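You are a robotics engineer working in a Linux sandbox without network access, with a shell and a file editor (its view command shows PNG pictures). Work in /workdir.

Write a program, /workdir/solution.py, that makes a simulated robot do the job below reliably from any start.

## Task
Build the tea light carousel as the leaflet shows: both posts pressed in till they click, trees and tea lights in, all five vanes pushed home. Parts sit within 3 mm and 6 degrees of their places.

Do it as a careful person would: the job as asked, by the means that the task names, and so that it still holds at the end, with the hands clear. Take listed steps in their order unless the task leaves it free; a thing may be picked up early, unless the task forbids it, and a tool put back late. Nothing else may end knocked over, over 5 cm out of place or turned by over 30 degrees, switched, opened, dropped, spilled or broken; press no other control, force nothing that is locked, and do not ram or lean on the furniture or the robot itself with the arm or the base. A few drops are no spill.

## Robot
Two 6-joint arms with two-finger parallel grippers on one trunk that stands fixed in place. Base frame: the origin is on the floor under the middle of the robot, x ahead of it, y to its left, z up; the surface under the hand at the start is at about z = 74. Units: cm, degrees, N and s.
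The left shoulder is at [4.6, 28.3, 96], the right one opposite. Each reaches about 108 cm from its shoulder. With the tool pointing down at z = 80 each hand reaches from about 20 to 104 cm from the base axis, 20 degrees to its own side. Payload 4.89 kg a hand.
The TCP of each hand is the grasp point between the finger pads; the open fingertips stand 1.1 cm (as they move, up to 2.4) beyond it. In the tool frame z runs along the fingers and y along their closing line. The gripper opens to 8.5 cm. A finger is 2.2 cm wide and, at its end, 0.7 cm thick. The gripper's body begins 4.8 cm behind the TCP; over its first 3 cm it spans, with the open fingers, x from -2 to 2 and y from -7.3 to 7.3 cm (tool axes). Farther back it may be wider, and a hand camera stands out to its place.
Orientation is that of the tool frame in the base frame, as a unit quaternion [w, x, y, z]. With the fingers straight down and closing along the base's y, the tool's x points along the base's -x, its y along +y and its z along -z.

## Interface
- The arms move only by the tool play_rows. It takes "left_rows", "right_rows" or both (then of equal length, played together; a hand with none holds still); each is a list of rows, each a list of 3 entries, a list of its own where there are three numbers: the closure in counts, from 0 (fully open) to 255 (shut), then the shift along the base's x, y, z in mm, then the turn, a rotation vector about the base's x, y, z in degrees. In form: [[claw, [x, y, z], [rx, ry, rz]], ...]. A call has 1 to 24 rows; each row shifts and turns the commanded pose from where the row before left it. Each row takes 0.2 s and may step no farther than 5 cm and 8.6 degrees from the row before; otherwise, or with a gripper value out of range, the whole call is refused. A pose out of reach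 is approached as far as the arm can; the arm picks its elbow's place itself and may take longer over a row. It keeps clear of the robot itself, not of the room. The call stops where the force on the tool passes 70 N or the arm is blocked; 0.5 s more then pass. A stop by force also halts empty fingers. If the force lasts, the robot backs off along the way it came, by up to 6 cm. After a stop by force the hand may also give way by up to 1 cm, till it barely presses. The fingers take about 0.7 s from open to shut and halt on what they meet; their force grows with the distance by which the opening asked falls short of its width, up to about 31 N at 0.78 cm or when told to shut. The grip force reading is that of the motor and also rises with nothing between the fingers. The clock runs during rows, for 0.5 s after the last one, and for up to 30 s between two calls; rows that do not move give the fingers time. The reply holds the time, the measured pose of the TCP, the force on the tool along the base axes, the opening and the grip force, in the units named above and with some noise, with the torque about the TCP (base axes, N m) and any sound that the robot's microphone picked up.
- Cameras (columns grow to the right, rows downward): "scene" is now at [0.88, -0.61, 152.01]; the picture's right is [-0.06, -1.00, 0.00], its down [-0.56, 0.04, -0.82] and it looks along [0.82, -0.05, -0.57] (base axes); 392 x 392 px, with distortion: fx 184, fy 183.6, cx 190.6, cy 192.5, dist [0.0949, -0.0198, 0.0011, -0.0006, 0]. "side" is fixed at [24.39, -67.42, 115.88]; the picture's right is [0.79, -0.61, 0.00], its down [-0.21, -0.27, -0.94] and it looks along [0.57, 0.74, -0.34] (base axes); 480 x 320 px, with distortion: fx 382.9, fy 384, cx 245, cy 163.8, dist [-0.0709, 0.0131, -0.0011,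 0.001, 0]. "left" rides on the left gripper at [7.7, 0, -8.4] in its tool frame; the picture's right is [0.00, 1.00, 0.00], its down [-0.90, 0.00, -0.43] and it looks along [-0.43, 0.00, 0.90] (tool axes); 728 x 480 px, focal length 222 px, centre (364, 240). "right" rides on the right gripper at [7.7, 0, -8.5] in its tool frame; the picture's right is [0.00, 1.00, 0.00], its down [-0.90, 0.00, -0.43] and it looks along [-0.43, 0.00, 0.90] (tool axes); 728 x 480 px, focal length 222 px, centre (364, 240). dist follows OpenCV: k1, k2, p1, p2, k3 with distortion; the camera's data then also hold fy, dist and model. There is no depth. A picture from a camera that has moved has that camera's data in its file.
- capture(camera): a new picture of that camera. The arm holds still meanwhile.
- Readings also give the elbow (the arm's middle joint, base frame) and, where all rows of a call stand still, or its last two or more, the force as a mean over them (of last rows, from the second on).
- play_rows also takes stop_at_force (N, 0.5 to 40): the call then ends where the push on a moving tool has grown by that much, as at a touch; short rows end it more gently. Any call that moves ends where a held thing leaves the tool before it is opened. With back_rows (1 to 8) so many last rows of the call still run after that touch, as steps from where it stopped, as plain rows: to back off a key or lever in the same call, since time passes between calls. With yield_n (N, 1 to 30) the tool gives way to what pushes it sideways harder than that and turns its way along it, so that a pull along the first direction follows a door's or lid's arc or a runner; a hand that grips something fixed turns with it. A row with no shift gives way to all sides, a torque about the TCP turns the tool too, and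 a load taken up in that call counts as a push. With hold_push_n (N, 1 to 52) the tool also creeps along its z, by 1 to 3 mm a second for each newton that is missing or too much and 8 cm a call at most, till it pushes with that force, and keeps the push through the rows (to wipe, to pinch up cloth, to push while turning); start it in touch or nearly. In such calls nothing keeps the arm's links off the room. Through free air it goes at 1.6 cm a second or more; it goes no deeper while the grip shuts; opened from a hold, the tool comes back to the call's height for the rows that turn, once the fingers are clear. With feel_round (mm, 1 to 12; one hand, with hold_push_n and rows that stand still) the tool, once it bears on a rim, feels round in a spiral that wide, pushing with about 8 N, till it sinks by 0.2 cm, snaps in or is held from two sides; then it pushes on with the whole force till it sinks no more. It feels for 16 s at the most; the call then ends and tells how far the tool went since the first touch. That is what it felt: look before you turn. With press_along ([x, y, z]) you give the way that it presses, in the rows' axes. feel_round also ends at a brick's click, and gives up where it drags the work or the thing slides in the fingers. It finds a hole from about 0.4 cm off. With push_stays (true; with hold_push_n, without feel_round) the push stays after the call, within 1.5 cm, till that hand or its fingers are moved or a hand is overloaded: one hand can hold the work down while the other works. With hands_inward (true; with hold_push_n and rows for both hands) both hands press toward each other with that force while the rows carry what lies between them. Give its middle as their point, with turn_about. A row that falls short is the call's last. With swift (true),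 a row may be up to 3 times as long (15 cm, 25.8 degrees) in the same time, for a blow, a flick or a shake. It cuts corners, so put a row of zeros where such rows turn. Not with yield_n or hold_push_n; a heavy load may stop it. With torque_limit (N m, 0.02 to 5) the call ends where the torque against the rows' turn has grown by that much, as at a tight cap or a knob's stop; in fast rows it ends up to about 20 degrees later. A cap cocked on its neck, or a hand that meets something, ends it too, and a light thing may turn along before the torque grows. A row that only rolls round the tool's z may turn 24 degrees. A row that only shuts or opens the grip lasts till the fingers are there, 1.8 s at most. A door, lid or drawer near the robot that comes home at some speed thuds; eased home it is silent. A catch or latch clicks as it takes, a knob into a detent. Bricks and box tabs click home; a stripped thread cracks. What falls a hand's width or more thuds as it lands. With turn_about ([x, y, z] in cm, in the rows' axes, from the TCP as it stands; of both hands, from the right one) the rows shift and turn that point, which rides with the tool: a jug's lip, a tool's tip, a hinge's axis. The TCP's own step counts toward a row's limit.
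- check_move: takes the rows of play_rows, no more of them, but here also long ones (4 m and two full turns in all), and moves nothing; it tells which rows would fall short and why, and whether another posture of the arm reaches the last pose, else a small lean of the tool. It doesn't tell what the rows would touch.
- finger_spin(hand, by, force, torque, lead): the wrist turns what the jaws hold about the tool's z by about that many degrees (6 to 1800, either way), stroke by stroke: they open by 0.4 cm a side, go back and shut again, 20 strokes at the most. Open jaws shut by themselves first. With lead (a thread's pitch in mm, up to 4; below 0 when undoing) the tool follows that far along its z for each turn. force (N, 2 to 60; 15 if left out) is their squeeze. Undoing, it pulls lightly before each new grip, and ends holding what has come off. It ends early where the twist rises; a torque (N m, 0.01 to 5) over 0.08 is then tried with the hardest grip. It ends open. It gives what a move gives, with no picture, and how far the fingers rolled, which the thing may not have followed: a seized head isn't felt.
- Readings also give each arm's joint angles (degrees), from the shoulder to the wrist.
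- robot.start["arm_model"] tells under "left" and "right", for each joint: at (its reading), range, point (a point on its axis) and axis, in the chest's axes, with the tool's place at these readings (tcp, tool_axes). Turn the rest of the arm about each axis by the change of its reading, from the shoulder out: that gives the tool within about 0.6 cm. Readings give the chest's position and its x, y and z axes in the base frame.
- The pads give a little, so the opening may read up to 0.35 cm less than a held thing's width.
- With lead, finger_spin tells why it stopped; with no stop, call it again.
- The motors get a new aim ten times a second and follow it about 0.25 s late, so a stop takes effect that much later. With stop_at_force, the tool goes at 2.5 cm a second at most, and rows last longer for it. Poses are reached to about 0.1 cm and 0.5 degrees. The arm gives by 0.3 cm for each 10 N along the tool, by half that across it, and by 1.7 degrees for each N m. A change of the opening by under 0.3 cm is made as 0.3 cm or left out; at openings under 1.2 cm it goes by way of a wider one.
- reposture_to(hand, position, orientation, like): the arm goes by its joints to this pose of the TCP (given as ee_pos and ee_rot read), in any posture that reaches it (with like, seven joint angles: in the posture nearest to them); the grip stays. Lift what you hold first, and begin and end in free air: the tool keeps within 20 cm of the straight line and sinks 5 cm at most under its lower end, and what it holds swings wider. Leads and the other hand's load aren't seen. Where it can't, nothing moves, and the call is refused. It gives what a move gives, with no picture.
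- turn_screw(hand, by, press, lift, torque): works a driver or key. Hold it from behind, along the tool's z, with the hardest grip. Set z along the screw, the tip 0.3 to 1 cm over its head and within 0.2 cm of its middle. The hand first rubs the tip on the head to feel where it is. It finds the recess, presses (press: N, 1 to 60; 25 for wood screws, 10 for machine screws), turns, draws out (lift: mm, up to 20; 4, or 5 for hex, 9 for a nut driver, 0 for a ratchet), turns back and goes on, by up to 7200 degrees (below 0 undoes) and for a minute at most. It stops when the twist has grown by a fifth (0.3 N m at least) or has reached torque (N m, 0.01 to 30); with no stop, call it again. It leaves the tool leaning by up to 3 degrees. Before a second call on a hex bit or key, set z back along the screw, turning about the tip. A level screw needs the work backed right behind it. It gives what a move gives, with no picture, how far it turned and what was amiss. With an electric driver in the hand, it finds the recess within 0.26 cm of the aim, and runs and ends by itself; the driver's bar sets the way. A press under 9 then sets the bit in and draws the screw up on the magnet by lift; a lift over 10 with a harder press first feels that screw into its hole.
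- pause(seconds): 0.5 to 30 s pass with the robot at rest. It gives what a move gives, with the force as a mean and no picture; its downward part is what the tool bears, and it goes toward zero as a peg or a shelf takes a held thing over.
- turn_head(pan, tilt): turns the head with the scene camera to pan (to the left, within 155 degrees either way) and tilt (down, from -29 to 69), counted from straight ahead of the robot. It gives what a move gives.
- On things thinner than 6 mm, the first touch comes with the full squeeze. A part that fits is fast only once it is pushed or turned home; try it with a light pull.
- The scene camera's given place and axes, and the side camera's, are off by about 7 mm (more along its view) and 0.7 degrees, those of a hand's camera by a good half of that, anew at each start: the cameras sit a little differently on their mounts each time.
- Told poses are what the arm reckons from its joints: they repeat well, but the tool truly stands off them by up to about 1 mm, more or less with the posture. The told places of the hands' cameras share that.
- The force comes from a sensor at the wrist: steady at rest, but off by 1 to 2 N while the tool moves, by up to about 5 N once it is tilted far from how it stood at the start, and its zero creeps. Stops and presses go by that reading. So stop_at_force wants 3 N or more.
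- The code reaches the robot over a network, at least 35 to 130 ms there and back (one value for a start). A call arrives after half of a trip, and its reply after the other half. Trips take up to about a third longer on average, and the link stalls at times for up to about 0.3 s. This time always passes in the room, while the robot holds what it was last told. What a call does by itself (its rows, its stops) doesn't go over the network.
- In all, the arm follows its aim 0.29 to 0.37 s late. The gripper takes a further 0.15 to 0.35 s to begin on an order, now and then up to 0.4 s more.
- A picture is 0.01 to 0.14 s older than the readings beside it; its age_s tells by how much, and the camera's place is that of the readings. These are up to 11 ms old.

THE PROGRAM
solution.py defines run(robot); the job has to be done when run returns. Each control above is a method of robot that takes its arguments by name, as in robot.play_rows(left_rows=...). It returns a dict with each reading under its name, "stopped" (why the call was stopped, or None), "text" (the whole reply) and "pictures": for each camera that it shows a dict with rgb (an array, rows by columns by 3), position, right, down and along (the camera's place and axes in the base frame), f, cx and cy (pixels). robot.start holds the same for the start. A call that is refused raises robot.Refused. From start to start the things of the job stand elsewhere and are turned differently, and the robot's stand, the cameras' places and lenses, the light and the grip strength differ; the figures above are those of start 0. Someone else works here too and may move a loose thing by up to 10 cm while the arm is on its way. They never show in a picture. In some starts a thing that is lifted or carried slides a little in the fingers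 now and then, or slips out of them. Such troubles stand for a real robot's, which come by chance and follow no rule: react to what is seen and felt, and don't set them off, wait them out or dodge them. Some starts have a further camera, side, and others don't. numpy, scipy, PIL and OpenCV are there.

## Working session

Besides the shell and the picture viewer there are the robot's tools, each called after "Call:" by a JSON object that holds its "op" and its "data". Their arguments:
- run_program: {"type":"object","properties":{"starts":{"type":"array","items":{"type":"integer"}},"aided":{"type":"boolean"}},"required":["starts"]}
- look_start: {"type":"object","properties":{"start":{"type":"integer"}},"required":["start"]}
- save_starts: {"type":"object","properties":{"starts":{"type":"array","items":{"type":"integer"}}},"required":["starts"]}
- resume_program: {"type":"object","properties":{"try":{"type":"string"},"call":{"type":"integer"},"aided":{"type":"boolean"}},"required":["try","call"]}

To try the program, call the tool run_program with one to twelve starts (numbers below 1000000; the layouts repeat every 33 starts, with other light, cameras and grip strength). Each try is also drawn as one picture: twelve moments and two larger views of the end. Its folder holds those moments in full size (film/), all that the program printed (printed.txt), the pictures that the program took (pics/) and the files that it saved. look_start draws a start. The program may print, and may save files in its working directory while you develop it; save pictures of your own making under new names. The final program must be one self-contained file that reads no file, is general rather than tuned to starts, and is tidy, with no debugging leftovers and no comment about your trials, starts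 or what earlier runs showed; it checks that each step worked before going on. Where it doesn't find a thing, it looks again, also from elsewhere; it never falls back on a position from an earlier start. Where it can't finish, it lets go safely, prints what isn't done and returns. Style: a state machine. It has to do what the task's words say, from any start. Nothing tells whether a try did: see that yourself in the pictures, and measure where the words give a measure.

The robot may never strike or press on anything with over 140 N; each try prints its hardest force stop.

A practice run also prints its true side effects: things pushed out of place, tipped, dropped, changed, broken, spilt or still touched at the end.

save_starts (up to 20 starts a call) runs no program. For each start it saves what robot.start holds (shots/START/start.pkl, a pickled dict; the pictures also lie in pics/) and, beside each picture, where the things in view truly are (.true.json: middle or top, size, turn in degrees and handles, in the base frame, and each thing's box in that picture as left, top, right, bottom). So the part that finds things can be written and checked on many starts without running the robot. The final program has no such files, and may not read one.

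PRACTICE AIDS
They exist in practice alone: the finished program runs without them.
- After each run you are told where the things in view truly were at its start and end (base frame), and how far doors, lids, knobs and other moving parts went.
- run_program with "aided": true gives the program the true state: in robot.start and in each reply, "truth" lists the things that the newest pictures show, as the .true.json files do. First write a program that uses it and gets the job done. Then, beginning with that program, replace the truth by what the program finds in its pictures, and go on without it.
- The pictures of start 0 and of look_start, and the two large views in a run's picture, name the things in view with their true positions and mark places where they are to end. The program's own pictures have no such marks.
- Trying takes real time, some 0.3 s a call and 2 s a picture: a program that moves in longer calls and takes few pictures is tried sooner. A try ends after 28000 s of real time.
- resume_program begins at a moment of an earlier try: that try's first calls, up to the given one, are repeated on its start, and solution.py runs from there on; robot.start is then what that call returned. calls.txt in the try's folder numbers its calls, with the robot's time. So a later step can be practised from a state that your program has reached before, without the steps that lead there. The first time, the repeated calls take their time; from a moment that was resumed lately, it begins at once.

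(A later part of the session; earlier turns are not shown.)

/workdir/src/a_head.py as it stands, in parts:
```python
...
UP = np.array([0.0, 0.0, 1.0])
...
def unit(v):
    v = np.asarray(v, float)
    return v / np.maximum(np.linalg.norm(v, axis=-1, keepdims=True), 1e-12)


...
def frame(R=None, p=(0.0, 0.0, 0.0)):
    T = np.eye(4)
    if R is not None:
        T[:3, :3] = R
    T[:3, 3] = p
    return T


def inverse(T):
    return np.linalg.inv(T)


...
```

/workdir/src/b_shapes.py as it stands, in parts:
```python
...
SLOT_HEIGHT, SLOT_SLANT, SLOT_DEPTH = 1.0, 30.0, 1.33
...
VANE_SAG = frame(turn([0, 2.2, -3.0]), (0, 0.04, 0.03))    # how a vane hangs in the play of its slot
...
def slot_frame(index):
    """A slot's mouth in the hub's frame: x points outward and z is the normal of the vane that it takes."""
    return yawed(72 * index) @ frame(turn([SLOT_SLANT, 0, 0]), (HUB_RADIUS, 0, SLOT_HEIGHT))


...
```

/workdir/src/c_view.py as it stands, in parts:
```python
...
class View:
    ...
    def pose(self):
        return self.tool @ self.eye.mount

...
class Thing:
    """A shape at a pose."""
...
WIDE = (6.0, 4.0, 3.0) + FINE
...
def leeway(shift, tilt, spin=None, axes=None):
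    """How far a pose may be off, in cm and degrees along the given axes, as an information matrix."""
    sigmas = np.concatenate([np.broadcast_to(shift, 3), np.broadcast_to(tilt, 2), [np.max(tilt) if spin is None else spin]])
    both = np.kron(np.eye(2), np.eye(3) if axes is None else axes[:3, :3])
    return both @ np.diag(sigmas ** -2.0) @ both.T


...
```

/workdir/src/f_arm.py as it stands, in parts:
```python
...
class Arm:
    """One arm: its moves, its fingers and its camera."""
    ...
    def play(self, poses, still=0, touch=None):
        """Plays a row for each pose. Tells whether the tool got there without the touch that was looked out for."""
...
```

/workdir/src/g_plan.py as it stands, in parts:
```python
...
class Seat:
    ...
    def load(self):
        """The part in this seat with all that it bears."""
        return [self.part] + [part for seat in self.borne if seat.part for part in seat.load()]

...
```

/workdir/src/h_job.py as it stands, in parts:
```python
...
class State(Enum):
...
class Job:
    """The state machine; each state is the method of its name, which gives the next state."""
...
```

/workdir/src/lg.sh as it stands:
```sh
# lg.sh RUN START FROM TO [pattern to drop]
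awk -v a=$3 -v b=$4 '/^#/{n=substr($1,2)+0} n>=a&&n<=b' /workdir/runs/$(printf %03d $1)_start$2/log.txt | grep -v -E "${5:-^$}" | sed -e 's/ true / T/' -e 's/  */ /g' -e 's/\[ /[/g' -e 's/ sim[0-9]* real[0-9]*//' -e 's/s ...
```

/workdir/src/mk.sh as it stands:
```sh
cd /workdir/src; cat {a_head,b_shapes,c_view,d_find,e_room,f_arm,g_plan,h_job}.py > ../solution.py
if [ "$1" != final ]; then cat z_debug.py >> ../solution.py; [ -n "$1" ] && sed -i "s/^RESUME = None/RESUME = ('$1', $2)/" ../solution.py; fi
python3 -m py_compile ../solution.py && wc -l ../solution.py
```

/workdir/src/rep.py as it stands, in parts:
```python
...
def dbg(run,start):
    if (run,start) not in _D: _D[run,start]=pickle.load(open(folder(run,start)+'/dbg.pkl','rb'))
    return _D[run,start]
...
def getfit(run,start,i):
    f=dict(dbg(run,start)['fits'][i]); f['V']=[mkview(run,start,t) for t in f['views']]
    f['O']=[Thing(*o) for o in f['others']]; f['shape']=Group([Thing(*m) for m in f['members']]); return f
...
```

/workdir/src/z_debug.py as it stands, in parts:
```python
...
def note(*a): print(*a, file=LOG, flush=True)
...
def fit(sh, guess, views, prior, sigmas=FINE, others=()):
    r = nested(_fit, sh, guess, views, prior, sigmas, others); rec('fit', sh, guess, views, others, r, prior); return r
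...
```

```bash
cd /workdir/src && bash lg.sh 36 1 0 9999 | grep -E '!!!|plan' | cut -c1-110 | awk '/MISS/{printf "miss "; next}{print}'; cat ../runs/036_start1/printed.txt | cut -c1-200
```

```text
#63 CHOOSE  plan left turntable [72.82 26.29 76.55] -> [83.99 0.13 77.71] cost 0.2 pitch 30
#91 CHOOSE  plan left tree [85.5 43.82 74.99] -> [69.97 -9. 76.19] cost 2.1 pitch 87
#109 RELEASE  !!! SETBACK in RELEASE 1
#112 CHOOSE  plan right tree [67.37 -9.06 75.74] -> [83.58 -2.71 77.96] cost 3.8 pitch 54
miss miss #153 CHOOSE  plan left tree [81.53 17.64 77.44] -> [84.3 2.94 77.93] cost 0.9 pitch 30
miss  !!! SETBACK in CHECK 1
#215 CHOOSE  plan left tree [84.14 1.85 80.71] -> [84.33 2.96 77.88] cost 1.5 pitch 30
miss miss miss  !!! SETBACK in CHECK 2
#287 CHOOSE  plan left tree [84.18 1.81 80.73] -> [84.41 2.95 77.85] cost 1.4 pitch 30
#316 CHOOSE  plan left light [71.47 -18.38 75.86] -> [90.86 0.18 76.87] cost 1.1 pitch 30
#342 CHOOSE  plan right light [74.19 -37.75 75.69] -> [77.04 0.1 76.89] cost 1.1 pitch 30
#370 CHOOSE  plan left post [90.46 19.18 81.73] -> [83.88 -7.13 75.59] cost 0.0 pitch 45
#404 CHOOSE  plan left post [90.51 33.2 81.71] -> [83.88 7.35 75.71] cost 0.0 pitch 45
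#434 CHOOSE  plan right bridge [62.63 6.97 75.12] -> [83.99 0.09 87.84] cost 1.2 pitch 30
#462 CHOOSE  plan right spindle [96.49 -18.85 75.59] -> [83.93 0.09 78.65] cost 2.1 pitch 68
#470 PICK  !!! SETBACK in PICK 1
#470 CHOOSE  !!! SETBACK in CHOOSE 2
#495 CHOOSE  plan left spindle [62.89 27.13 78.09] -> [83.98 0.12 78.63] cost 0.4 pitch 55
 !!! SETBACK in PICK 3
#536 CHOOSE  plan left spindle [63.66 25.76 75.59] -> [83.98 0.12 78.61] cost 1.4 pitch 55
 !!! SETBACK in PICK 4
#576 CHOOSE  plan left spindle [61.46 -10.99 80.43] -> [84.01 0.11 78.63] cost 0.1 pitch 55
 !!! SETBACK in FIND 5
#611 CHOOSE  plan right spindle [62.4 15.89 79.94] -> [84. 0.11 78.64] cost 0.4 pitch 55
 !!! SETBACK in FIND 6
miss tree; miss tree; miss tree; CHECK: the tree is not in its place
miss tree; miss tree; miss tree; CHECK: the tree is not in its place
CHOOSE: there is no way to fit a spindle
PICK: the fingers did not close on the spindle as they should
PICK: stopped in row 2 (left hand): the held thing left the tool; the commanded pose is now the measured one
FIND: the spindle is not where it was
FIND: the spindle is not where it was
too long
calls 619 sim 1312 real 1733
```

```bash
cd /workdir/src && bash lg.sh 36 1 153 215 'base|^ #[0-9]+ [lr] [567] ' 140 | grep -v MISS | head -30; echo ....; bash lg.sh 36 1 462 545 'base|settle (vane|hub)' 150 | head -40; grep -h spindle ../runs/036_start1/*.txt | grep -i truly | grep -o 'spindle middle[^;]*' | head
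```

```text
#153 CHOOSE  plan left tree [81.53 17.64 77.44] -> [84.3 2.94 77.93] cost 0.9 pitch 30
#154 AIM  f70 best turntable+1 v[157, 159] s0.76 [83.98 0.14 78.56] t0.4 y-97 d[-0.03 0.01 0.04] r0.5 T[83.9 0. 78.6] t0 y-97.0
#159 FIND  f71 settle tree v[161, 163] s0.74 [81.53 17.55 77.47] t1.1 y-3 d[-0. -0.09 0.03] r2.8 T[81.5 17.4 77.5] t0 y31.0
#163 PICK  f72 fit tree v[165] s0.72 [81.52 17.47 77.45] t0.9 y-3 d[-0.01 -0.09 -0.02] r1.4 T[81.5 17.4 77.5] t0 y31.0
 f73 fit tree v[161, 163, 165] s0.73 [81.52 17.55 77.48] t1.0 y-3 d[-0.01 -0. 0.01] r0.5 T[81.5 17.4 77.5] t0 y31.0
 f74 fit tree v[169] s0.80 [81.49 17.42 79.95] t2.0 y-3 d[0.02 -0.19 -0.03] r1.0 T[81.4 17.4 80. ] t0 y31.0
#169 TRANSPORT #170 ALIGN  f75 fit tree v[172] s0.76 [84.24 3. 82.26] t0.7 y-13 d[-0. -0.05 -0.03] r0.3 T[84.2 3. 82.3] t2 y21.0
 f76 best turntable+1 v[172] s0.76 [83.95 0.14 78.56] t0.4 y-97 d[-0.04 0. 0. ] r0.1 T[83.9 0. 78.6] t0 y-97.0
 target [84.23 3.8 82.2 ] way [-0.01 -0. 1. ]
#172 INSERT  #173 l 5 [84.22, 3.82, 82.45] [-1.0, -0.05, 0.04] w 2.17 
 #174 l 11 [84.26, 3.85, 81.81] [-1.0, -0.2, 1.3] w 2.17 STOP8
 #175 l 6 [84.27, 3.76, 83.19] [-0.81, -0.5, -0.49] w 2.17 
#175 ALIGN  f77 fit tree v[177] s0.76 [84.27 2.97 82.21] t0.3 y-13 d[-0. -0.03 -0.02] r0.2 T[84.2 3. 82.3] t2 y21.0
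 f78 best turntable+1 v[177] s0.77 [83.95 0.14 78.56] t0.4 y-97 d[-0.04 -0. 0. ] r0.3 T[83.9 0. 78.6] t0 y-97.0
 target [84.25 3.83 82.22] way [-0.01 -0. 1. ]
#177 INSERT  #178 l 5 [84.25, 3.74, 82.52] [-0.89, -0.32, 0.2] w 2.17 
 #179 l 11 [84.28, 3.78, 81.79] [-0.8, -0.5, 1.5] w 2.17 STOP8
#179 RELEASE #182 CHECK  f80 best turntable+2 v[184, 186] s0.57 [83.92 0.12 78.6 ] t0.8 y-97 d[0.05 -0.05 -0.04] r0.5 T[83.9 0. 78.6] t0 y-9
 f81 settle tree v[184, 186] s0.37 [84.02 2.97 81.16] t10.4 y-92 d[-0.25 -0.03 0.56] r11.6 T[84.1 1.7 80.8] t43 y11.0
 f83 best turntable+2 v[188, 190] s0.58 [83.93 0.13 78.56] t1.0 y-97 d[-0.02 -0.01 0.01] r0.2 T[83.9 0. 78.6] t0 y-98.0
 f84 settle tree v[188, 190] s0.43 [83.92 2.49 81.34] t14.0 y-100 d[-0.33 -0.52 0.79] r13.8 T[84.1 1.7 80.8] t43 y11.0
 !!! SETBACK in CHECK 1
#190 RECOVER #190 SURVEY #215 IDENTIFY  f86 settle bridge v[200, 213, 198, 202] s0.81 [62.68 6.98 75.06] t18.7 y96 d[0. -0.01 -0.04] r2.6 T[
 f87 settle hub v[209, 215, 213, 211] s0.81 [80.74 -15.8 75.84] t2.8 y-125 d[-0.01 -0.01 -0. ] r46.2 T[80.7 -15.9 75.9] t0 y-1.0
 f88 settle vane v[209, 211, 207, 215] s0.88 [78.76 -24.39 75.79] t3.3 y1 d[-0.01 0. 0. ] r2.7 T[78.7 -24.5 75.7] t0 y0.0
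 f89 settle vane v[209, 215, 207, 211] s0.89 [89.75 -17.4 75.76] t2.0 y-0 d[-0.02 0.01 0.03] r2.5 T[89.7 -17.5 75.7] t0 y0.0
 f90 settle vane v[209, 207, 215, 211] s0.88 [89.73 -24.41 75.74] t2.3 y-0 d[0.03 0.02 -0.05] r1.0 T[89.7 -24.5 75.7] t0 y0.0
 f91 settle vane v[207, 209, 211, 205] s0.89 [78.75 -31.41 75.78] t1.2 y0 d[0.02 -0. -0. ] r3.3 T[78.7 -31.5 75.7] t0 y0.0
 f92 settle vane v[207, 209, 211, 215] s0.87 [89.71 -31.42 75.73] t4.3 y-0 d[-0.02 0.02 -0.06] r2.0 T[89.7 -31.5 75.7] t0 y0.0
 f93 settle light v[211, 213, 209, 215] s0.90 [71.47 -18.39 75.91] t2.9 y0 d[-0.07 0.03 0.01] r3.5 T[71.4 -18.5 75.7] t0 y-16.0
....
#462 CHOOSE  plan right spindle [96.49 -18.85 75.59] -> [83.93 0.09 78.65] cost 2.1 pitch 68
#462 AIM #466 FIND  f208 settle spindle v[468, 470] s0.53 [97.88 -17.59 73.9 ] t96.0 y8 d[1.39 1.25 -1.69] r34.5 T[90.4 25.2 82.4] t6 y-90.0
#470 PICK  !!! SETBACK in PICK 1
#470 CHOOSE  !!! SETBACK in CHOOSE 2
#470 RECOVER #470 SURVEY #495 IDENTIFY  f216 settle spindle v[476, 474, 495, 482] s0.75 [97.98 -17.17 73.9 ] t106.6 y20 d[0.1 0.42 0. ] r21.3 T[90.4 2
 f217 settle spindle v[487, 489, 485, 482] s0.73 [89.93 36.91 74.87] t89.1 y93 d[-0.87 -0.69 0.9 ] r19.4 T[90.4 25.2 82.4] t6 y-90.0
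 f218 settle spindle v[493, 495, 480, 476] s0.65 [63.59 -4.19 75.14] t32.8 y144 d[1.59 -0.19 -5.63] r17.2 T[90.4 25.2 82.4] t6 y-90.0
 f219 settle spindle v[491, 487, 485, 489] s0.54 [62.63 21.4 78.83] t18.2 y-156 d[0.63 0.2 -2.34] r17.7 T[90.4 25.2 82.4] t6 y-90.0
 f220 settle spindle v[487, 489, 485, 482] s0.66 [98.66 30.11 73.14] t101.5 y52 d[0.66 -0.29 -0.82] r19.6 T[90.4 25.2 82.4] t6 y-90.0
 f221 settle spindle v[478, 476, 493, 495] s0.63 [63.72 -15.26 74.63] t37.1 y-131 d[1.72 -0.46 -6.14] r22.2 T[90.4 25.2 82.4] t6 y-90.0
 f222 settle spindle v[491, 489, 487, 482] s0.56 [62.87 18.18 78.04] t29.5 y147 d[0.87 0.58 -2.33] r15.0 T[90.4 25.2 82.4] t6 y-90.0
 f223 settle spindle v[474, 476, 495, 482] s0.61 [98.66 -31.18 72.94] t99.3 y13 d[1.06 -1.98 -1.42] r60.3 T[90.4 25.2 82.4] t6 y-90.0
 f224 settle spindle v[487, 485, 491, 489] s0.58 [62.65 23.27 78.79] t14.5 y-133 d[0.65 0.07 -1.97] r15.2 T[90.4 25.2 82.4] t6 y-90.0
 f225 settle spindle v[493, 495, 480, 476] s0.58 [63.52 -9.1 75.37] t33.1 y-140 d[1.52 -1.1 -5.4 ] r16.7 T[90.4 25.2 82.4] t6 y-90.0
 f226 settle spindle v[487, 489, 482, 495] s0.74 [96.94 26.41 75.04] t98.6 y-15 d[0.54 -1.99 -0.92] r51.3 T[90.4 25.2 82.4] t6 y-90.0
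 f227 settle spindle v[491, 489, 487, 482] s0.59 [62.79 13.46 78.52] t33.4 y-140 d[0.79 -0.14 -1.85] r17.1 T[90.4 25.2 82.4] t6 y-90.0
 f228 settle spindle v[478, 476, 493, 495] s0.51 [62.99 -12.56 77.37] t17.8 y131 d[0.99 -0.96 -3.39] r6.3 T[90.4 25.2 82.4] t6 y-90.0
 f229 settle spindle v[485, 487, 491, 489] s0.57 [62.6 26.49 78.94] t17.1 y-135 d[0.6 0.89 -1.83] r4.7 T[90.4 25.2 82.4] t6 y-90.0
 f230 settle spindle v[491, 489, 487, 485] s0.57 [62.64 13.83 79.03] t30.9 y-149 d[0.64 -1.77 -1.74] r17.1 T[90.4 25.2 82.4] t6 y-90.0
 f231 settle spindle v[491, 489, 480, 482] s0.55 [63.1 11.61 76.91] t15.0 y-117 d[1.1 0.41 -3.46] r22.1 T[90.4 25.2 82.4] t6 y-90.0
 f232 settle spindle v[478, 476, 474, 472] s0.68 [62.94 -17.74 77.44] t33.4 y128 d[0.94 0.26 -3.32] r19.1 T[90.4 25.2 82.4] t6 y-90.0
 f233 settle spindle v[487, 489, 485, 482] s0.66 [98.52 30.02 73.3 ] t103.8 y145 d[2.52 -0.78 -3.07] r47.4 T[90.4 25.2 82.4] t6 y-90.0
 f234 settle spindle v[493, 495, 480, 482] s0.65 [63.73 -1.88 74.49] t39.0 y146 d[1.73 -0.68 -6.28] r23.5 T[90.4 25.2 82.4] t6 y-90.0
 f235 settle spindle v[485, 487, 491, 489] s0.76 [62.89 27.13 78.09] t102.6 y84 d[0.49 -0.47 -1.48] r137.9 T[90.4 25.2 82.4] t6 y-90.0
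#495 CHOOSE  plan left spindle [62.89 27.13 78.09] -> [83.98 0.12 78.63] cost 0.4 pitch 55
#495 AIM #499 FIND  f237 settle spindle v[501, 503] s0.49 [63.12 28.55 75.52] t107.2 y100 d[0.23 1.42 -2.57] r9.7 T[90.4 25.2 82.4] t6 y-90.0
#503 PICK  f238 fit spindle v[506] s0.74 [63.35 28.49 75.2 ] t74.9 y102 d[0.23 -0.06 -0.32] r2.3 T[90.4 25.2 82.4] t6 y-90.0
 f239 fit spindle v[501, 503, 506] s0.56 [63.34 28.49 75.17] t74.9 y102 d[0.22 -0.06 -0.35] r2.4 T[90.4 25.2 82.4] t6 y-90.0
 !!! SETBACK in PICK 3
#511 RECOVER #511 SURVEY #536 IDENTIFY  f247 settle spindle v[519, 513, 515, 517] s0.78 [63.69 29.7 74.86] t92.2 y-6 d[0.36 1.21 -0.31] r165.5 T[90.4 
 f248 settle spindle v[519, 521, 517, 534] s0.63 [63.56 20.14 76.95] t33.5 y123 d[0.36 1.74 -4.22] r21.9 T[90.4 25.2 82.4] t6 y-90.0
 f249 settle spindle v[519, 513, 517, 515] s0.49 [63.27 20.63 80.78] t107.3 y40 d[0.07 0.63 -1.98] r130.0 T[90.4 25.2 82.4] t6 y-90.0
 f250 settle spindle v[519, 517, 513, 521] s0.46 [63.16 22.21 81.5 ] t102.8 y-62 d[-0.04 -0.99 -0.47] r84.6 T[90.4 25.2 82.4] t6 y-90.0
 f251 settle spindle v[519, 521, 517, 534] s0.53 [63.41 14.08 79.6 ] t3.9 y-108 d[0.21 0.08 -1.57] r19.5 T[90.4 25.2 82.4] t6 y-90.0
 f252 settle spindle v[519, 517, 521, 513] s0.59 [63.47 21.06 78.2 ] t4.2 y102 d[0.27 -0.14 -2.56] r17.6 T[90.4 25.2 82.4] t6 y-90.0
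 f253 settle spindle v[519, 513, 517, 515] s0.50 [63.31 27.63 79.96] t105.4 y-132 d[0.11 2.03 -3.21] r86.1 T[90.4 25.2 82.4] t6 y-90.0
 f254 settle spindle v[528, 530, 536, 523] s0.77 [99.41 -20.26 71.24] t103.2 y-19 d[1.41 0.14 -2.72] r168.8 T[90.4 25.2 82.4] t6 y-90.0
 f255 settle spindle v[519, 521, 517, 534] s0.54 [63.42 16.22 79.16] t4.1 y139 d[0.22 0.22 -2.41] r6.7 T[90.4 25.2 82.4] t6 y-90.0
 f256 settle spindle v[517, 515, 523, 536] s0.75 [99. 28.54 71.87] t101.2 y-148 d[1. 2.14 -2.1 ] r19.6 T[90.4 25.2 82.4] t6 y-90.0
 f257 settle spindle v[519, 517, 521, 513] s0.78 [63.66 25.76 75.59] t84.6 y11 d[0.06 0.96 -0.77] r30.0 T[90.4 25.2 82.4] t6 y-90.0
```

View /workdir/runs/036_start1/v468.png

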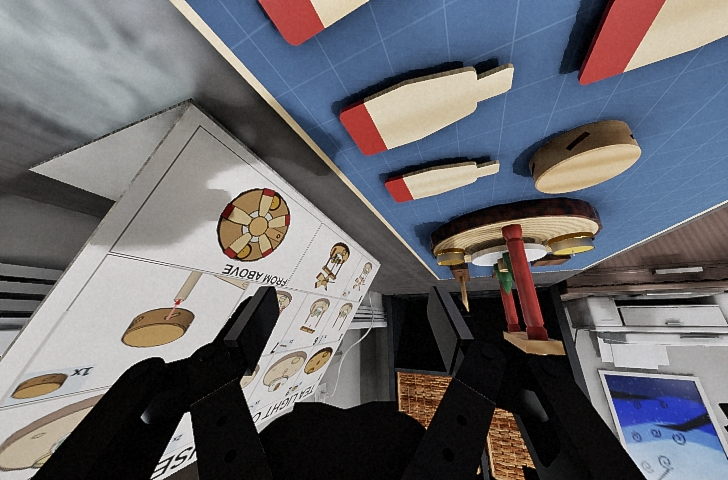

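```bash
cd /workdir/src && cat > t_al.py <<'E'
exec(open('/workdir/src/rep.py').read())
np.set_printoptions(suppress=True,precision=2,linewidth=200)
def tru(f,kind,p):
    c=[t for t in f['truth'] if kind in t['name'].split()[-1]]
    return np.array(min(c,key=lambda t:np.linalg.norm(p-t['centre']))['centre']) if c else None
def err(f,pose):
    k,m=f['members'][0]; p=Thing(k,pose@m).middle; t=tru(f,k,p)
    return None if t is None else p-t
R={}
for s in (0,1,5,22,23,99):
    D=dbg(36,s)['fits']; last=None
    for i,f0 in enumerate(D):
        if f0['state']!='ALIGN' or f0['tag']!='best' or D[i-1]['state']!='ALIGN': continue
        if D[i-2]['state']=='ALIGN': continue
        kind=D[i-1]['members'][0][0]
        if i>260: break
        f=getfit(36,s,i); ep=err(D[i-1],D[i-1]['pose']); v=f['V'][0]
        if ep is None or err(f,f['pose']) is None: continue
        held=D[i-1]['pose'][:3,3]; sight=unit(held-v.pose[:3,3]); fw=unit(sight*[1,1,0]); sd=np.cross(UP,fw)
        ax=np.column_stack([sd,np.cross(sight,sd),sight])
        P=f['prior'].copy(); P[:3,:3]=ax@np.diag(np.array([0.1,0.1,0.002])**-2.)@ax.T
        p2,_=fit(f['shape'],f['guess'],f['V'],P,WIDE[2:],f['O'])
        row=[[ (e-ep)@fw,(e-ep)@sd,(e-ep)[2]] for e in (err(f,f['guess']),err(f,f['pose']),err(f,p2))]
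        R.setdefault(kind,[]).append(row)
for k,r in R.items():
    r=np.array(r); print(k,len(r),'rms aim/now/lock',np.sqrt((r**2).mean(0)).ravel(),'mean',r.mean(0).ravel())
r=np.concatenate(list(R.values())); print(np.sqrt((r**2).mean(0)),np.abs(r).max(0))
E
python3 t_al.py; cat > t_short.py <<'E'
import re,glob,collections
dep=dict(turntable=.9,tree=.7,light=.4,post=1.2,bridge=1.2,spindle=10.19,hub=1.3)
R=collections.defaultdict(list)
for fn in glob.glob('/workdir/runs/036*/log.txt'):
    L=open(fn).read().split('\n'); kind=None
    for i,l in enumerate(L):
        if l.startswith('   plan'): kind=l.split()[2]
        if l.startswith('   target') and kind in dep:
            z=float(re.findall(r'[-\d.]+',l)[2])
            for j in range(i+1,i+9):
                if 'stopped in row' in L[j]:
                    R[kind].append(round(float(re.findall(r'[-\d.]+',L[j])[4])-z+dep[kind],2)); break
for k in R: print(k,sorted(R[k]))
E
python3 t_short.py
```

```text
turntable 6 rms aim/now/lock [0.04 0.05 0.05 0.03 0.04 0.05 0.04 0.04 0.04] mean [-0.02 -0.02 -0.02 -0.01 -0.02 -0.02 -0.01 -0.02 -0.01]
tree 14 rms aim/now/lock [0.08 0.07 0.1  0.08 0.06 0.1  0.08 0.06 0.1 ] mean [-0.04 -0.01 -0.03 -0.04 -0.02 -0.03 -0.05 -0.03 -0.03]
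light 6 rms aim/now/lock [0.05 0.04 0.41 0.06 0.04 0.41 0.06 0.04 0.42] mean [ 0.01 -0.01 -0.4  -0.01 -0.03 -0.4   0.   -0.03 -0.42]
post 12 rms aim/now/lock [0.1  0.04 0.03 0.11 0.04 0.03 0.11 0.05 0.05] mean [ 0.05 -0.    0.01  0.05 -0.01  0.01  0.05 -0.02  0.01]
bridge 6 rms aim/now/lock [0.09 0.08 0.13 0.07 0.07 0.13 0.07 0.04 0.05] mean [ 0.06 -0.05  0.09  0.03 -0.04  0.09  0.02 -0.02 -0.03]
spindle 5 rms aim/now/lock [0.2  0.05 0.5  0.2  0.09 0.5  0.2  0.11 0.49] mean [ 0.11 -0.04 -0.2   0.12 -0.05 -0.2   0.11 -0.05 -0.2 ]
vane 15 rms aim/now/lock [0.07 0.08 0.06 0.06 0.07 0.06 0.06 0.07 0.07] mean [ 0.04  0.   -0.03  0.03 -0.01 -0.03  0.03 -0.01 -0.05]
[[0.1  0.06 0.2 ]
 [0.09 0.06 0.2 ]
 [0.09 0.06 0.2 ]] [[0.41 0.17 1.11]
 [0.43 0.18 1.11]
 [0.4  0.18 1.08]]
turntable [0.03, 0.03, 0.04, 0.06, 0.09, 0.09, 0.77]
tree [-0.2, -0.16, -0.14, -0.12, -0.11, -0.11, -0.1, -0.05, -0.04, -0.04, 0.15, 0.26, 0.27, 0.27, 0.29, 0.31, 0.31, 0.42, 0.48, 0.52, 0.58, 0.62, 0.64, 0.66, 0.67]
light [0.06, 0.06, 0.11, 0.12, 0.12, 0.15, 0.16, 0.16, 0.19, 0.21, 0.22, 0.23]
post [0.13, 0.14, 0.14, 0.15, 0.16, 0.16, 0.16, 0.16, 0.17, 0.18, 0.18, 0.25]
bridge [-0.24, -0.09, -0.07, -0.05, -0.04, 0.05, 0.39, 0.44, 0.93, 0.94, 0.94, 1.14]
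spindle [-0.06, 0.0, 0.03, 0.04, 1.48, 10.0, 10.07, 10.1, 10.1, 10.12, 10.12, 10.13, 10.13, 10.14, 10.14]
hub [0.1, 0.1, 0.12, 1.12, 1.13, 1.13, 1.14, 1.15, 1.15, 1.15, 1.15, 1.15, 1.27]
```

```bash
cd /workdir/src && bash lg.sh 36 5 0 9999 | grep -E '!!!|plan' | cut -c1-100 | sed -n 3,7p; cat > x7.py <<'E'
_grip = Arm.grip
def grip(self, width):
    if width == 0 and DBG['state'] == 'PICK':
        note('X open', self.claw, self.width, self.reading[self.hand + '_grip_force'])
        for w in (3.85, 3.78, 3.72, 3.66, 3.6, 3.5, 3.4):
            _grip(self, w); self.play([], still=3)
            note('X', w, self.claw, self.width, self.reading[self.hand + '_grip_force'], [l for l in self.reading['text'].split('\n') if not l.startswith(('time', 'left', 'right', 'chest', 'head'))])
            _grip(self, 4.9)
        _grip(self, 3.66)
        note('X', self.claw, self.width, self.reading[self.hand + '_grip_force'])
    else: _grip(self, width)
Arm.grip = grip
_check = Job.check
def check(self):
    s = _check(self)
    return State.DONE if all(x.home for x in self.seats if x.kind == 'light') else s
Job.check = check
E
```

```text
 !!! MISS tree
#123 CHOOSE  plan left tree [73.67 17.68 77.45] -> [83.36 -7.2 77.98] cost 0.9 pitch 30
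#150 CHOOSE  plan right light [80.23 -48.9 75.47] -> [90.82 -10.05 76.9 ] cost 1.3 pitch 15
#179 CHOOSE  plan right light [71.42 -24.84 75.93] -> [76.98 -9.94 76.88] cost 1.1 pitch 30
#205 CHOOSE  plan right post [90.49 8.88 81.81] -> [83.84 -17.23 75.64] cost 0.0 pitch 45
```

```bash
cd /workdir/src && bash mk.sh 036_start5 150 && cat x7.py >> ../solution.py
```

```text
2157 ../solution.py
```

Call:
{"op": "resume_program", "data": {"try": "036_start5", "call": 150, "aided": true}}

```text
start 5: the program ran to its end; ended at 495 s after 98 calls; force stops 0; side effects: none; picture: runs/038_start5/film.png
truly, at the start (base frame, cm): carousel turntable middle [79.6, 6.3, 76.5], turned 13.0 degrees; wooden tree middle [86.1, 25.3, 77.5], turned -5.0 degrees; beeswax tea light middle [71.3, -24.8, 75.7], turned -137.0 degrees; wooden tree middle [73.6, 17.7, 77.5], turned 24.0 degrees; beeswax tea light middle [80.2, -48.8, 75.2], turned -159.0 degrees; carousel bridge middle [67.0, -6.5, 75.4], turned 80.0 degrees; carousel spindle middle [90.4, 16.0, 82.4], turned -90.0 degrees; carousel hub middle [79.7, -24.5, 75.9], turned -32.0 degrees; carousel vane middle [89.7, -27.5, 75.7], turned 0.0 degrees; carousel vane middle [89.7, -34.5, 75.7], turned 0.0 degrees; carousel vane middle [89.7, -41.5, 75.7], turned 0.0 degrees; carousel vane middle [78.7, -34.5, 75.7], turned 0.0 degrees; carousel vane middle [78.7, -41.5, 75.7], turned 0.0 degrees; carousel post middle [90.4, 23.0, 81.7], turned -90.0 degrees; carousel post middle [90.4, 9.0, 81.7], turned -90.0 degrees; carousel project board middle [80.4, -10.0, 75.1], turned -90.0 degrees
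truly, at the end (base frame, cm): carousel turntable middle [83.9, -10.0, 78.6], turned 104.0 degrees; wooden tree middle [84.6, -12.8, 80.5], turned -33.0 degrees; beeswax tea light middle [77.0, -10.0, 77.7], turned -129.0 degrees; wooden tree middle [83.2, -7.2, 80.5], turned 13.0 degrees; beeswax tea light middle [90.7, -10.1, 77.7], turned -115.0 degrees; carousel bridge middle [67.0, -6.5, 75.4], turned 80.0 degrees; carousel spindle middle [90.4, 16.0, 82.4], turned -90.0 degrees; carousel hub middle [80.2, -27.5, 75.9], turned -33.0 degrees; carousel vane middle [89.7, -27.5, 75.7], turned 0.0 degrees; carousel vane middle [89.7, -34.5, 75.7], turned 0.0 degrees; carousel vane middle [89.7, -41.5, 75.7], turned 0.0 degrees; carousel vane middle [78.7, -34.5, 75.7], turned 0.0 degrees; carousel vane middle [78.7, -41.5, 75.7], turned 0.0 degrees; carousel post middle [90.4, 23.0, 81.7], turned -90.0 degrees; carousel post middle [90.4, 9.0, 81.7], turned -90.0 degrees; carousel project board middle [80.4, -10.0, 75.1], turned -90.0 degrees
calls 248 sim 495 real 503
```

```bash
cd /workdir/src && grep -h -E '^X|light' ../runs/038_start5/log.txt | grep -v '^   f' | cut -c1-150
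```

```text
   plan right light [ 80.23 -48.9   75.47] -> [ 90.82 -10.05  76.9 ] cost 1.3 pitch 15
X open 108 4.91 0.0
X 3.85 140 3.83 0.0 []
X 3.78 142 3.75 1.0 []
X 3.72 143 3.75 0.1 []
X 3.66 145 3.75 2.5 []
X 3.6 147 3.73 3.7 []
X 3.5 150 3.73 6.0 []
X 3.4 153 3.73 10.5 []
X 145 3.73 2.4
   plan right light [ 71.42 -24.84  75.93] -> [76.95 -9.96 76.87] cost 1.1 pitch 30
X open 108 4.89 0.2
X 3.85 140 3.89 0.1 []
X 3.78 142 3.81 0.0 []
X 3.72 143 3.81 0.1 []
X 3.66 145 3.73 0.6 []
X 3.6 147 3.67 2.9 []
X 3.5 150 3.67 6.0 []
X 3.4 153 3.67 7.2 []
X 145 3.67 1.2
```

```bash
cd /workdir/src && bash lg.sh 36 99 641 730 'settle vane|best hub' 150 | grep -E 'tree|light|^#' | head -32; bash lg.sh 36 5 600 9999 'settle vane|best hub' 150 | grep -E 'light' | head -12
```

```text
#641 CHOOSE  plan left vane [88.62 -1.73 93.74] -> [84.8 -0.25 93.6 ] cost 0.9 pitch 6
#641 INSPECT  f189 best base+3 v[644, 646] s0.79 [83.79 0.05 76.33] t0.1 y-0 d[-0.09 0.14 -0.17] r0.1 T[83.8 0. 76.4] t0 y-90.0
 f191 settle tree v[644, 646] s0.86 [83.6 2.95 80.56] t0.2 y-82 d[0. -0.02 -0. ] r5.0 T[83.7 2.9 80.5] t0 y-4.0
 f192 settle tree v[644, 646] s0.85 [83.96 -2.77 80.42] t0.5 y-90 d[0.01 0.05 -0.11] r3.6 T[84. -2.8 80.5] t0 y145.0
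 f193 settle light v[644, 646] s0.73 [76.78 0.16 77.59] t14.8 y3 d[0.06 0.02 -0.37] r16.6 T[76.8 0. 77.7] t0 y101.0
 f194 fit light v[644, 646] s0.70 [76.91 -0.06 77.92] t0.1 y-0 d[0.02 -0.15 0. ] r0.0 T[76.8 0. 77.7] t0 y101.0
 f195 settle light v[644, 646] s0.77 [89.76 -0.38 78.18] t5.1 y2 d[-0.96 -0.38 0.25] r7.1 T[90.7 -0.1 77.7] t0 y-79.0
 f196 fit light v[644, 646] s0.78 [90.78 0.02 77.95] t0.1 y-0 d[0.08 0. 0. ] r0.0 T[90.7 -0.1 77.7] t0 y-79.0
#659 CHOOSE  plan left vane [88.78 -2.12 93.1 ] -> [84.96 -0.66 93.26] cost 0.9 pitch 6
#659 PUSH_HOME  #660 l 2 [87.29, 15.27, 100.51] [1.52, -1.12, -0.19] w 0.0 
#670 CHOOSE  plan left vane [88.78 -2.12 93.1 ] -> [84.96 -0.66 93.26] cost 0.9 pitch 6
#670 INSPECT  f213 best base+3 v[672, 674] s0.84 [83.83 -0.02 76.36] t0.1 y-0 d[-0.1 -0.04 0.1 ] r0.1 T[83.8 0. 76.4] t0 y-90.0
 f215 settle tree v[672, 674] s0.86 [83.69 2.88 80.57] t0.5 y-93 d[0. -0.03 -0.01] r6.8 T[83.7 2.9 80.5] t0 y-4.0
 f216 settle tree v[672, 674] s0.78 [84.29 -2.77 80.42] t10.3 y-86 d[0.27 0.11 -0.13] r10.0 T[84. -2.8 80.5] t0 y145.0
 f219 settle tree v[680, 682] s0.69 [84.06 -2.68 80.19] t4.7 y-89 d[0.08 0.15 -0.36] r5.2 T[84. -2.8 80.5] t0 y145.0
 f222 settle tree v[684, 686] s0.67 [83.85 -2.54 79.42] t9.1 y-75 d[-0.09 0.27 -1.18] r14.9 T[84. -2.8 80.5] t0 y145.0
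 f223 settle light v[672, 674] s0.81 [76.76 0.03 78.02] t1.4 y0 d[0.09 -0.08 -0.04] r3.4 T[76.8 0. 77.7] t0 y101.0
 f224 fit light v[672, 674] s0.75 [76.87 -0. 78.01] t0.1 y-0 d[0.03 -0.05 0. ] r0.0 T[76.8 0. 77.7] t0 y101.0
 f225 settle light v[672, 674] s0.75 [89.35 -0.66 78.15] t11.4 y2 d[-1.32 -0.58 0.15] r13.4 T[90.7 -0.1 77.7] t0 y-79.0
 f226 fit light v[672, 674] s0.73 [90.86 -0.16 78.02] t0.1 y-0 d[0.22 -0.11 0. ] r0.0 T[90.7 -0.1 77.7] t0 y-79.0
#694 SURVEY #719 IDENTIFY  f243 best base+3 v[719, 706, 713, 700] s0.74 [83.9 -0.03 76.3 ] t0.1 y-0 d[0. -0.04 0.05] r0.3 T[83.8 0. 76.4] t0 y-90.0
 f244 settle tree v[719, 706, 713, 700] s0.70 [83.83 -3.04 80.25] t16.0 y-74 d[-0.03 -0.5 0.84] r25.2 T[84. -2.8 80.5] t0 y145.0
#719 CHOOSE  !!! SETBACK in CHOOSE 1
#719 RECOVER #719 INSPECT  f245 best base+3 v[722, 725] s0.82 [84. -0.03 76.44] t0.1 y0 d[0.1 0. 0.14] r0.1 T[83.8 0. 76.4] t0 y-90.0
 f247 settle tree v[722, 725] s0.84 [83.82 2.87 80.64] t0.6 y-84 d[-0.02 -0. 0.01] r3.4 T[83.7 2.9 80.5] t0 y-4.0
 f248 settle light v[722, 725] s0.76 [76.94 0.04 78.02] t1.6 y13 d[0.02 0.02 -0.05] r11.8 T[76.8 0. 77.7] t0 y101.0
 f249 fit light v[722, 725] s0.69 [77.04 -0.03 78.03] t0.1 y0 d[-0.05 0.01 0. ] r0.0 T[76.8 0. 77.7] t0 y101.0
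 f250 settle light v[722, 725] s0.78 [91.04 -0.16 78.01] t4.6 y-8 d[0.12 -0.12 -0.01] r11.2 T[90.7 -0.1 77.7] t0 y-79.0
 f251 fit light v[722, 725] s0.75 [90.85 -0.26 78.04] t0.1 y0 d[-0.05 -0.24 -0. ] r0.0 T[90.7 -0.1 77.7] t0 y-79.0
```

```bash
cd /workdir/src && bash lg.sh 36 23 435 545 'base\+|^ #[0-9]+ [lr] ' 150 | grep -E 'hub|fit vane' | cut -c1-140 | head -24; python3 - <<'E'
import pickle,glob,collections,numpy as np
R=collections.defaultdict(list)
for fn in glob.glob('/workdir/runs/03[0-6]*/dbg.pkl'):
    for f in pickle.load(open(fn,'rb'))['fits']:
        if f['state']=='FIND': R[f['members'][0][0]].append(round(f['support'],2))
for k in R: print(k,len(R[k]),sorted(R[k])[:8])
E
```

```text
#436 RELEASE #439 CHECK  f157 settle hub v[441, 443] s0.73 [88.83 9.99 93.37] t0.6 y77 d[-0.03 -0.02 0.08] r83.4 T[88.8 10. 93.4] t0 y-68.0
#444 AIM  f159 best hub v[447, 449] s0.69 [88.92 10.08 93.42] t0.1 y76 d[-0. -0.01 0.02] r0.8 T[88.8 10. 93.4] t0 y-68.0
#453 PICK  f161 fit vane v[455] s0.88 [83.77 -21.37 75.85] t1.6 y0 d[-0.02 0.07 0.03] r0.7 T[83.7 -21.5 75.7] t0 y0.0
 f162 fit vane v[451, 453, 455] s0.84 [83.78 -21.41 75.81] t1.2 y0 d[-0.01 0.03 -0.01] r0.4 T[83.7 -21.5 75.7] t0 y0.0
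 f163 fit vane v[459] s0.80 [83.76 -21.49 78.29] t1.4 y1 d[-0.04 -0.01 0.02] r0.6 T[83.7 -21.6 78.2] t0 y1.0
#459 TRANSPORT #460 ALIGN  f164 fit vane v[462] s0.78 [91.81 3. 93.44] t29.8 y-67 d[-0. -0.02 0.02] r1.1 T[91.8 2.9 93.3] t29 y-68.0
 f165 best hub v[462] s0.62 [88.89 10.04 93.42] t0.2 y76 d[-0.03 -0.04 0. ] r0.0 T[88.8 10. 93.4] t0 y-68.0
#470 ALIGN  f166 fit vane v[472] s0.80 [91.79 2.96 93.46] t30.0 y-67 d[0. -0.01 0.02] r0.5 T[91.8 2.9 93.3] t29 y-68.0
 f167 best hub v[472] s0.61 [88.79 10.32 93.42] t0.1 y76 d[-0.13 0.24 0. ] r0.0 T[88.7 10.3 93.4] t1 y-68.0
#478 ALIGN  f168 fit vane v[480] s0.81 [91.74 3.25 93.4 ] t30.2 y-68 d[0. -0. 0.] r0.1 T[91.7 3.2 93.3] t29 y-69.0
 f169 best hub v[480] s0.60 [88.77 10.32 93.42] t0.1 y76 d[-0.15 0.24 -0. ] r0.0 T[88.7 10.3 93.4] t2 y-68.0
#485 ALIGN  f170 fit vane v[487] s0.81 [91.67 3.21 93.4 ] t29.8 y-68 d[0. 0. 0.] r0.0 T[91.7 3.1 93.3] t29 y-69.0
 f171 best hub v[487] s0.60 [88.76 10.31 93.42] t0.1 y76 d[-0.16 0.22 -0. ] r0.0 T[88.7 10.3 93.4] t1 y-68.0
#492 ALIGN  f172 fit vane v[494] s0.81 [91.72 3.22 93.45] t30.2 y-68 d[0. 0. -0.] r0.0 T[91.7 3.2 93.3] t29 y-69.0
 f173 best hub v[494] s0.57 [88.79 10.31 93.42] t0.1 y76 d[-0.13 0.23 0. ] r0.0 T[88.7 10.3 93.4] t1 y-68.0
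#499 ALIGN  f174 fit vane v[501] s0.81 [91.72 3.24 93.33] t29.7 y-68 d[-0. -0. 0.01] r0.1 T[91.7 3.2 93.2] t29 y-69.0
 f175 best hub v[501] s0.59 [88.8 10.3 93.42] t0.1 y76 d[-0.12 0.22 -0. ] r0.0 T[88.7 10.3 93.4] t1 y-69.0
#507 ALIGN  f176 fit vane v[509] s0.81 [91.71 3.2 93.4 ] t29.8 y-68 d[0. 0. 0.] r0.1 T[91.7 3.1 93.3] t29 y-69.0
 f177 best hub v[509] s0.59 [88.78 10.34 93.42] t0.1 y76 d[-0.14 0.26 0. ] r0.0 T[88.7 10.3 93.4] t2 y-68.0
#514 ALIGN  f178 fit vane v[516] s0.81 [91.71 3.25 93.39] t29.8 y-68 d[-0. 0. 0.] r0.0 T[91.7 3.2 93.2] t29 y-69.0
 f179 best hub v[516] s0.58 [88.8 10.34 93.42] t0.1 y76 d[-0.12 0.26 0. ] r0.0 T[88.7 10.3 93.4] t2 y-68.0
#534 RELEASE #537 CHECK  f181 best hub+1 v[539, 541] s0.73 [88.89 10.05 93.47] t4.1 y29 d[-0.11 -0.19 0.08] r5.2 T[88.9 10. 93.4] t4 y-115.0
 f182 best hub v[539, 541] s0.68 [88.9 10.05 93.47] t4.8 y29 d[0. 0. -0.] r0.7 T[88.9 10. 93.4] t4 y-115.0
#541 AIM  f185 best hub+1 v[543, 545] s0.74 [88.95 10. 93.46] t3.7 y29 d[0. -0. -0.04] r1.2 T[88.9 10. 93.4] t4 y-115.0
vane 36 [0.76, 0.8, 0.84, 0.85, 0.85, 0.85, 0.85, 0.85]
turntable 6 [0.77, 0.79, 0.83, 0.84, 0.84, 0.85]
tree 16 [0.66, 0.71, 0.72, 0.74, 0.74, 0.75, 0.77, 0.78]
light 14 [0.13, 0.29, 0.84, 0.84, 0.85, 0.85, 0.87, 0.88]
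post 12 [0.73, 0.74, 0.77, 0.8, 0.8, 0.8, 0.81, 0.81]
bridge 6 [0.76, 0.84, 0.86, 0.86, 0.87, 0.9]
spindle 10 [0.29, 0.34, 0.49, 0.53, 0.71, 0.72, 0.73, 0.74]
hub 7 [0.18, 0.87, 0.88, 0.88, 0.88, 0.89, 0.89]
```

```bash
cd /workdir/src && cat > t_out.py <<'E'
exec(open('/workdir/src/rep.py').read())
np.set_printoptions(suppress=True,precision=2,linewidth=200)
for s in (23,99,0):
    D=dbg(36,s)['fits']
    for i,f0 in enumerate(D[:300]):
        if f0['state'] not in('INSPECT','CHECK') or f0['members'][0][0]!='hub' or len(f0['members'])<6: continue
        f=getfit(36,s,i); V=f['V']; hub=Thing('hub',f['pose']); places=[slot_frame(k)@frame(None,(-SLOT_DEPTH,0,0)) for k in range(5)]
        vanes=[Thing('vane',hub.pose@p@VANE_SAG) for p in places]
        for it in range(2):
            sup=[]
            for v in vanes:
                v.pose,q=fit(v.shape,v.pose,V,leeway((0.3,0.1,0.1),(2,1.5),1.0,v.pose),WIDE[2:],f['O']+[hub]+[w for w in vanes if w is not v]); sup.append(q)
            hub.pose,q=fit(hub.shape,hub.pose,V,leeway(0.15,0.5,0.7),WIDE[2:],f['O']+vanes)
        out=[(inverse(hub.pose@p)@v.pose)[0,3] for p,v in zip(places,vanes)]
        rad=[np.linalg.norm(v.middle-hub.middle)-5.37 for v in vanes]
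        T=f['truth']; h=np.array([t for t in T if 'hub' in t['name']][0]['centre'])
        tr=[min((np.linalg.norm(v.middle-t['centre']),np.linalg.norm(h-t['centre'])-5.37) for t in T if 'vane' in t['name'])[1] for v in vanes]
        print(s,i,f['state'][:3],np.array(out),np.array(tr),np.array(sup),'%.2f'%q)
E
python3 t_out.py
```

```text
23 233 CHE [0.13 0.05 0.04 0.12 0.16] [0.12 0.04 0.04 0.12 0.13] [0.72 0.78 0.8  0.84 0.83] 0.51
23 251 INS [ 0.31 -0.    0.11  0.    0.01] [0.33 0.08 0.05 0.01 0.  ] [0.82 0.79 0.76 0.81 0.78] 0.57
23 255 INS [ 0.26 -0.04  0.11  0.1  -0.03] [0.33 0.08 0.05 0.01 0.  ] [0.79 0.73 0.62 0.7  0.84] 0.44
99 186 CHE [0.13 0.02 0.01 0.21 0.13] [0.15 0.04 0.01 0.2  0.2 ] [0.62 0.79 0.78 0.85 0.85] 0.49
99 198 INS [ 0.13 -0.01 -0.01  0.35 -0.05] [0.15 0.04 0.08 0.33 0.04] [0.81 0.86 0.76 0.79 0.81] 0.52
99 205 INS [ 0.15 -0.02  0.09  0.4  -0.  ] [0.15 0.04 0.08 0.33 0.04] [0.75 0.84 0.79 0.81 0.8 ] 0.51
99 209 INS [0.2  0.09 0.1  0.42 0.03] [0.15 0.04 0.08 0.33 0.04] [0.78 0.84 0.76 0.75 0.85] 0.50
99 228 INS [ 0.15  0.01 -0.    0.29 -0.02] [ 0.24  0.05 -0.02  0.33  0.04] [0.81 0.85 0.76 0.79 0.8 ] 0.51
99 235 INS [ 0.15 -0.    0.09  0.33 -0.02] [ 0.24  0.05 -0.02  0.33  0.04] [0.76 0.83 0.79 0.82 0.79] 0.51
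99 239 INS [0.2  0.08 0.07 0.35 0.03] [ 0.24  0.05 -0.02  0.33  0.04] [0.78 0.83 0.76 0.75 0.85] 0.52
99 253 INS [ 0.09  0.05  0.1   0.32 -0.04] [ 0.24  0.05 -0.02  0.33  0.04] [0.81 0.74 0.75 0.82 0.82] 0.46
99 258 INS [ 0.14  0.05  0.06  0.18 -0.01] [ 0.24  0.05 -0.02  0.33  0.04] [0.79 0.73 0.79 0.66 0.79] 0.56
99 264 INS [ 0.14 -0.08  0.08  0.21  0.02] [ 0.24  0.05 -0.02  0.33  0.04] [0.87 0.8  0.79 0.72 0.81] 0.50
99 268 INS [ 0.18 -0.06  0.06  0.38 -0.01] [ 0.24  0.05 -0.02  0.33  0.04] [0.85 0.76 0.8  0.83 0.82] 0.51
0 221 CHE [ 0.3  -0.3   0.06 -0.    0.15] [0.27 0.13 0.13 0.01 0.13] [0.85 0.29 0.82 0.81 0.86] 0.53
0 233 INS [0.31 0.01 0.09 0.03 0.17] [0.27 0.27 0.13 0.01 0.13] [0.83 0.22 0.74 0.78 0.85] 0.47
0 237 INS [ 0.31  0.37  0.06 -0.04  0.64] [0.27 0.13 0.13 0.01 0.13] [0.8  0.19 0.82 0.64 0.62] 0.47
0 241 INS [0.3  0.72 0.06 0.02 0.34] [0.27 0.27 0.13 0.01 0.13] [0.84 0.26 0.75 0.74 0.65] 0.45
0 246 INS [ 0.32 -0.47  0.1   0.02  0.16] [0.27 0.13 0.13 0.01 0.13] [0.8  0.17 0.79 0.66 0.74] 0.45
0 250 INS [ 0.26 -0.02  0.12  0.02  0.1 ] [0.27 0.27 0.13 0.01 0.13] [0.82 0.24 0.69 0.77 0.75] 0.37
```

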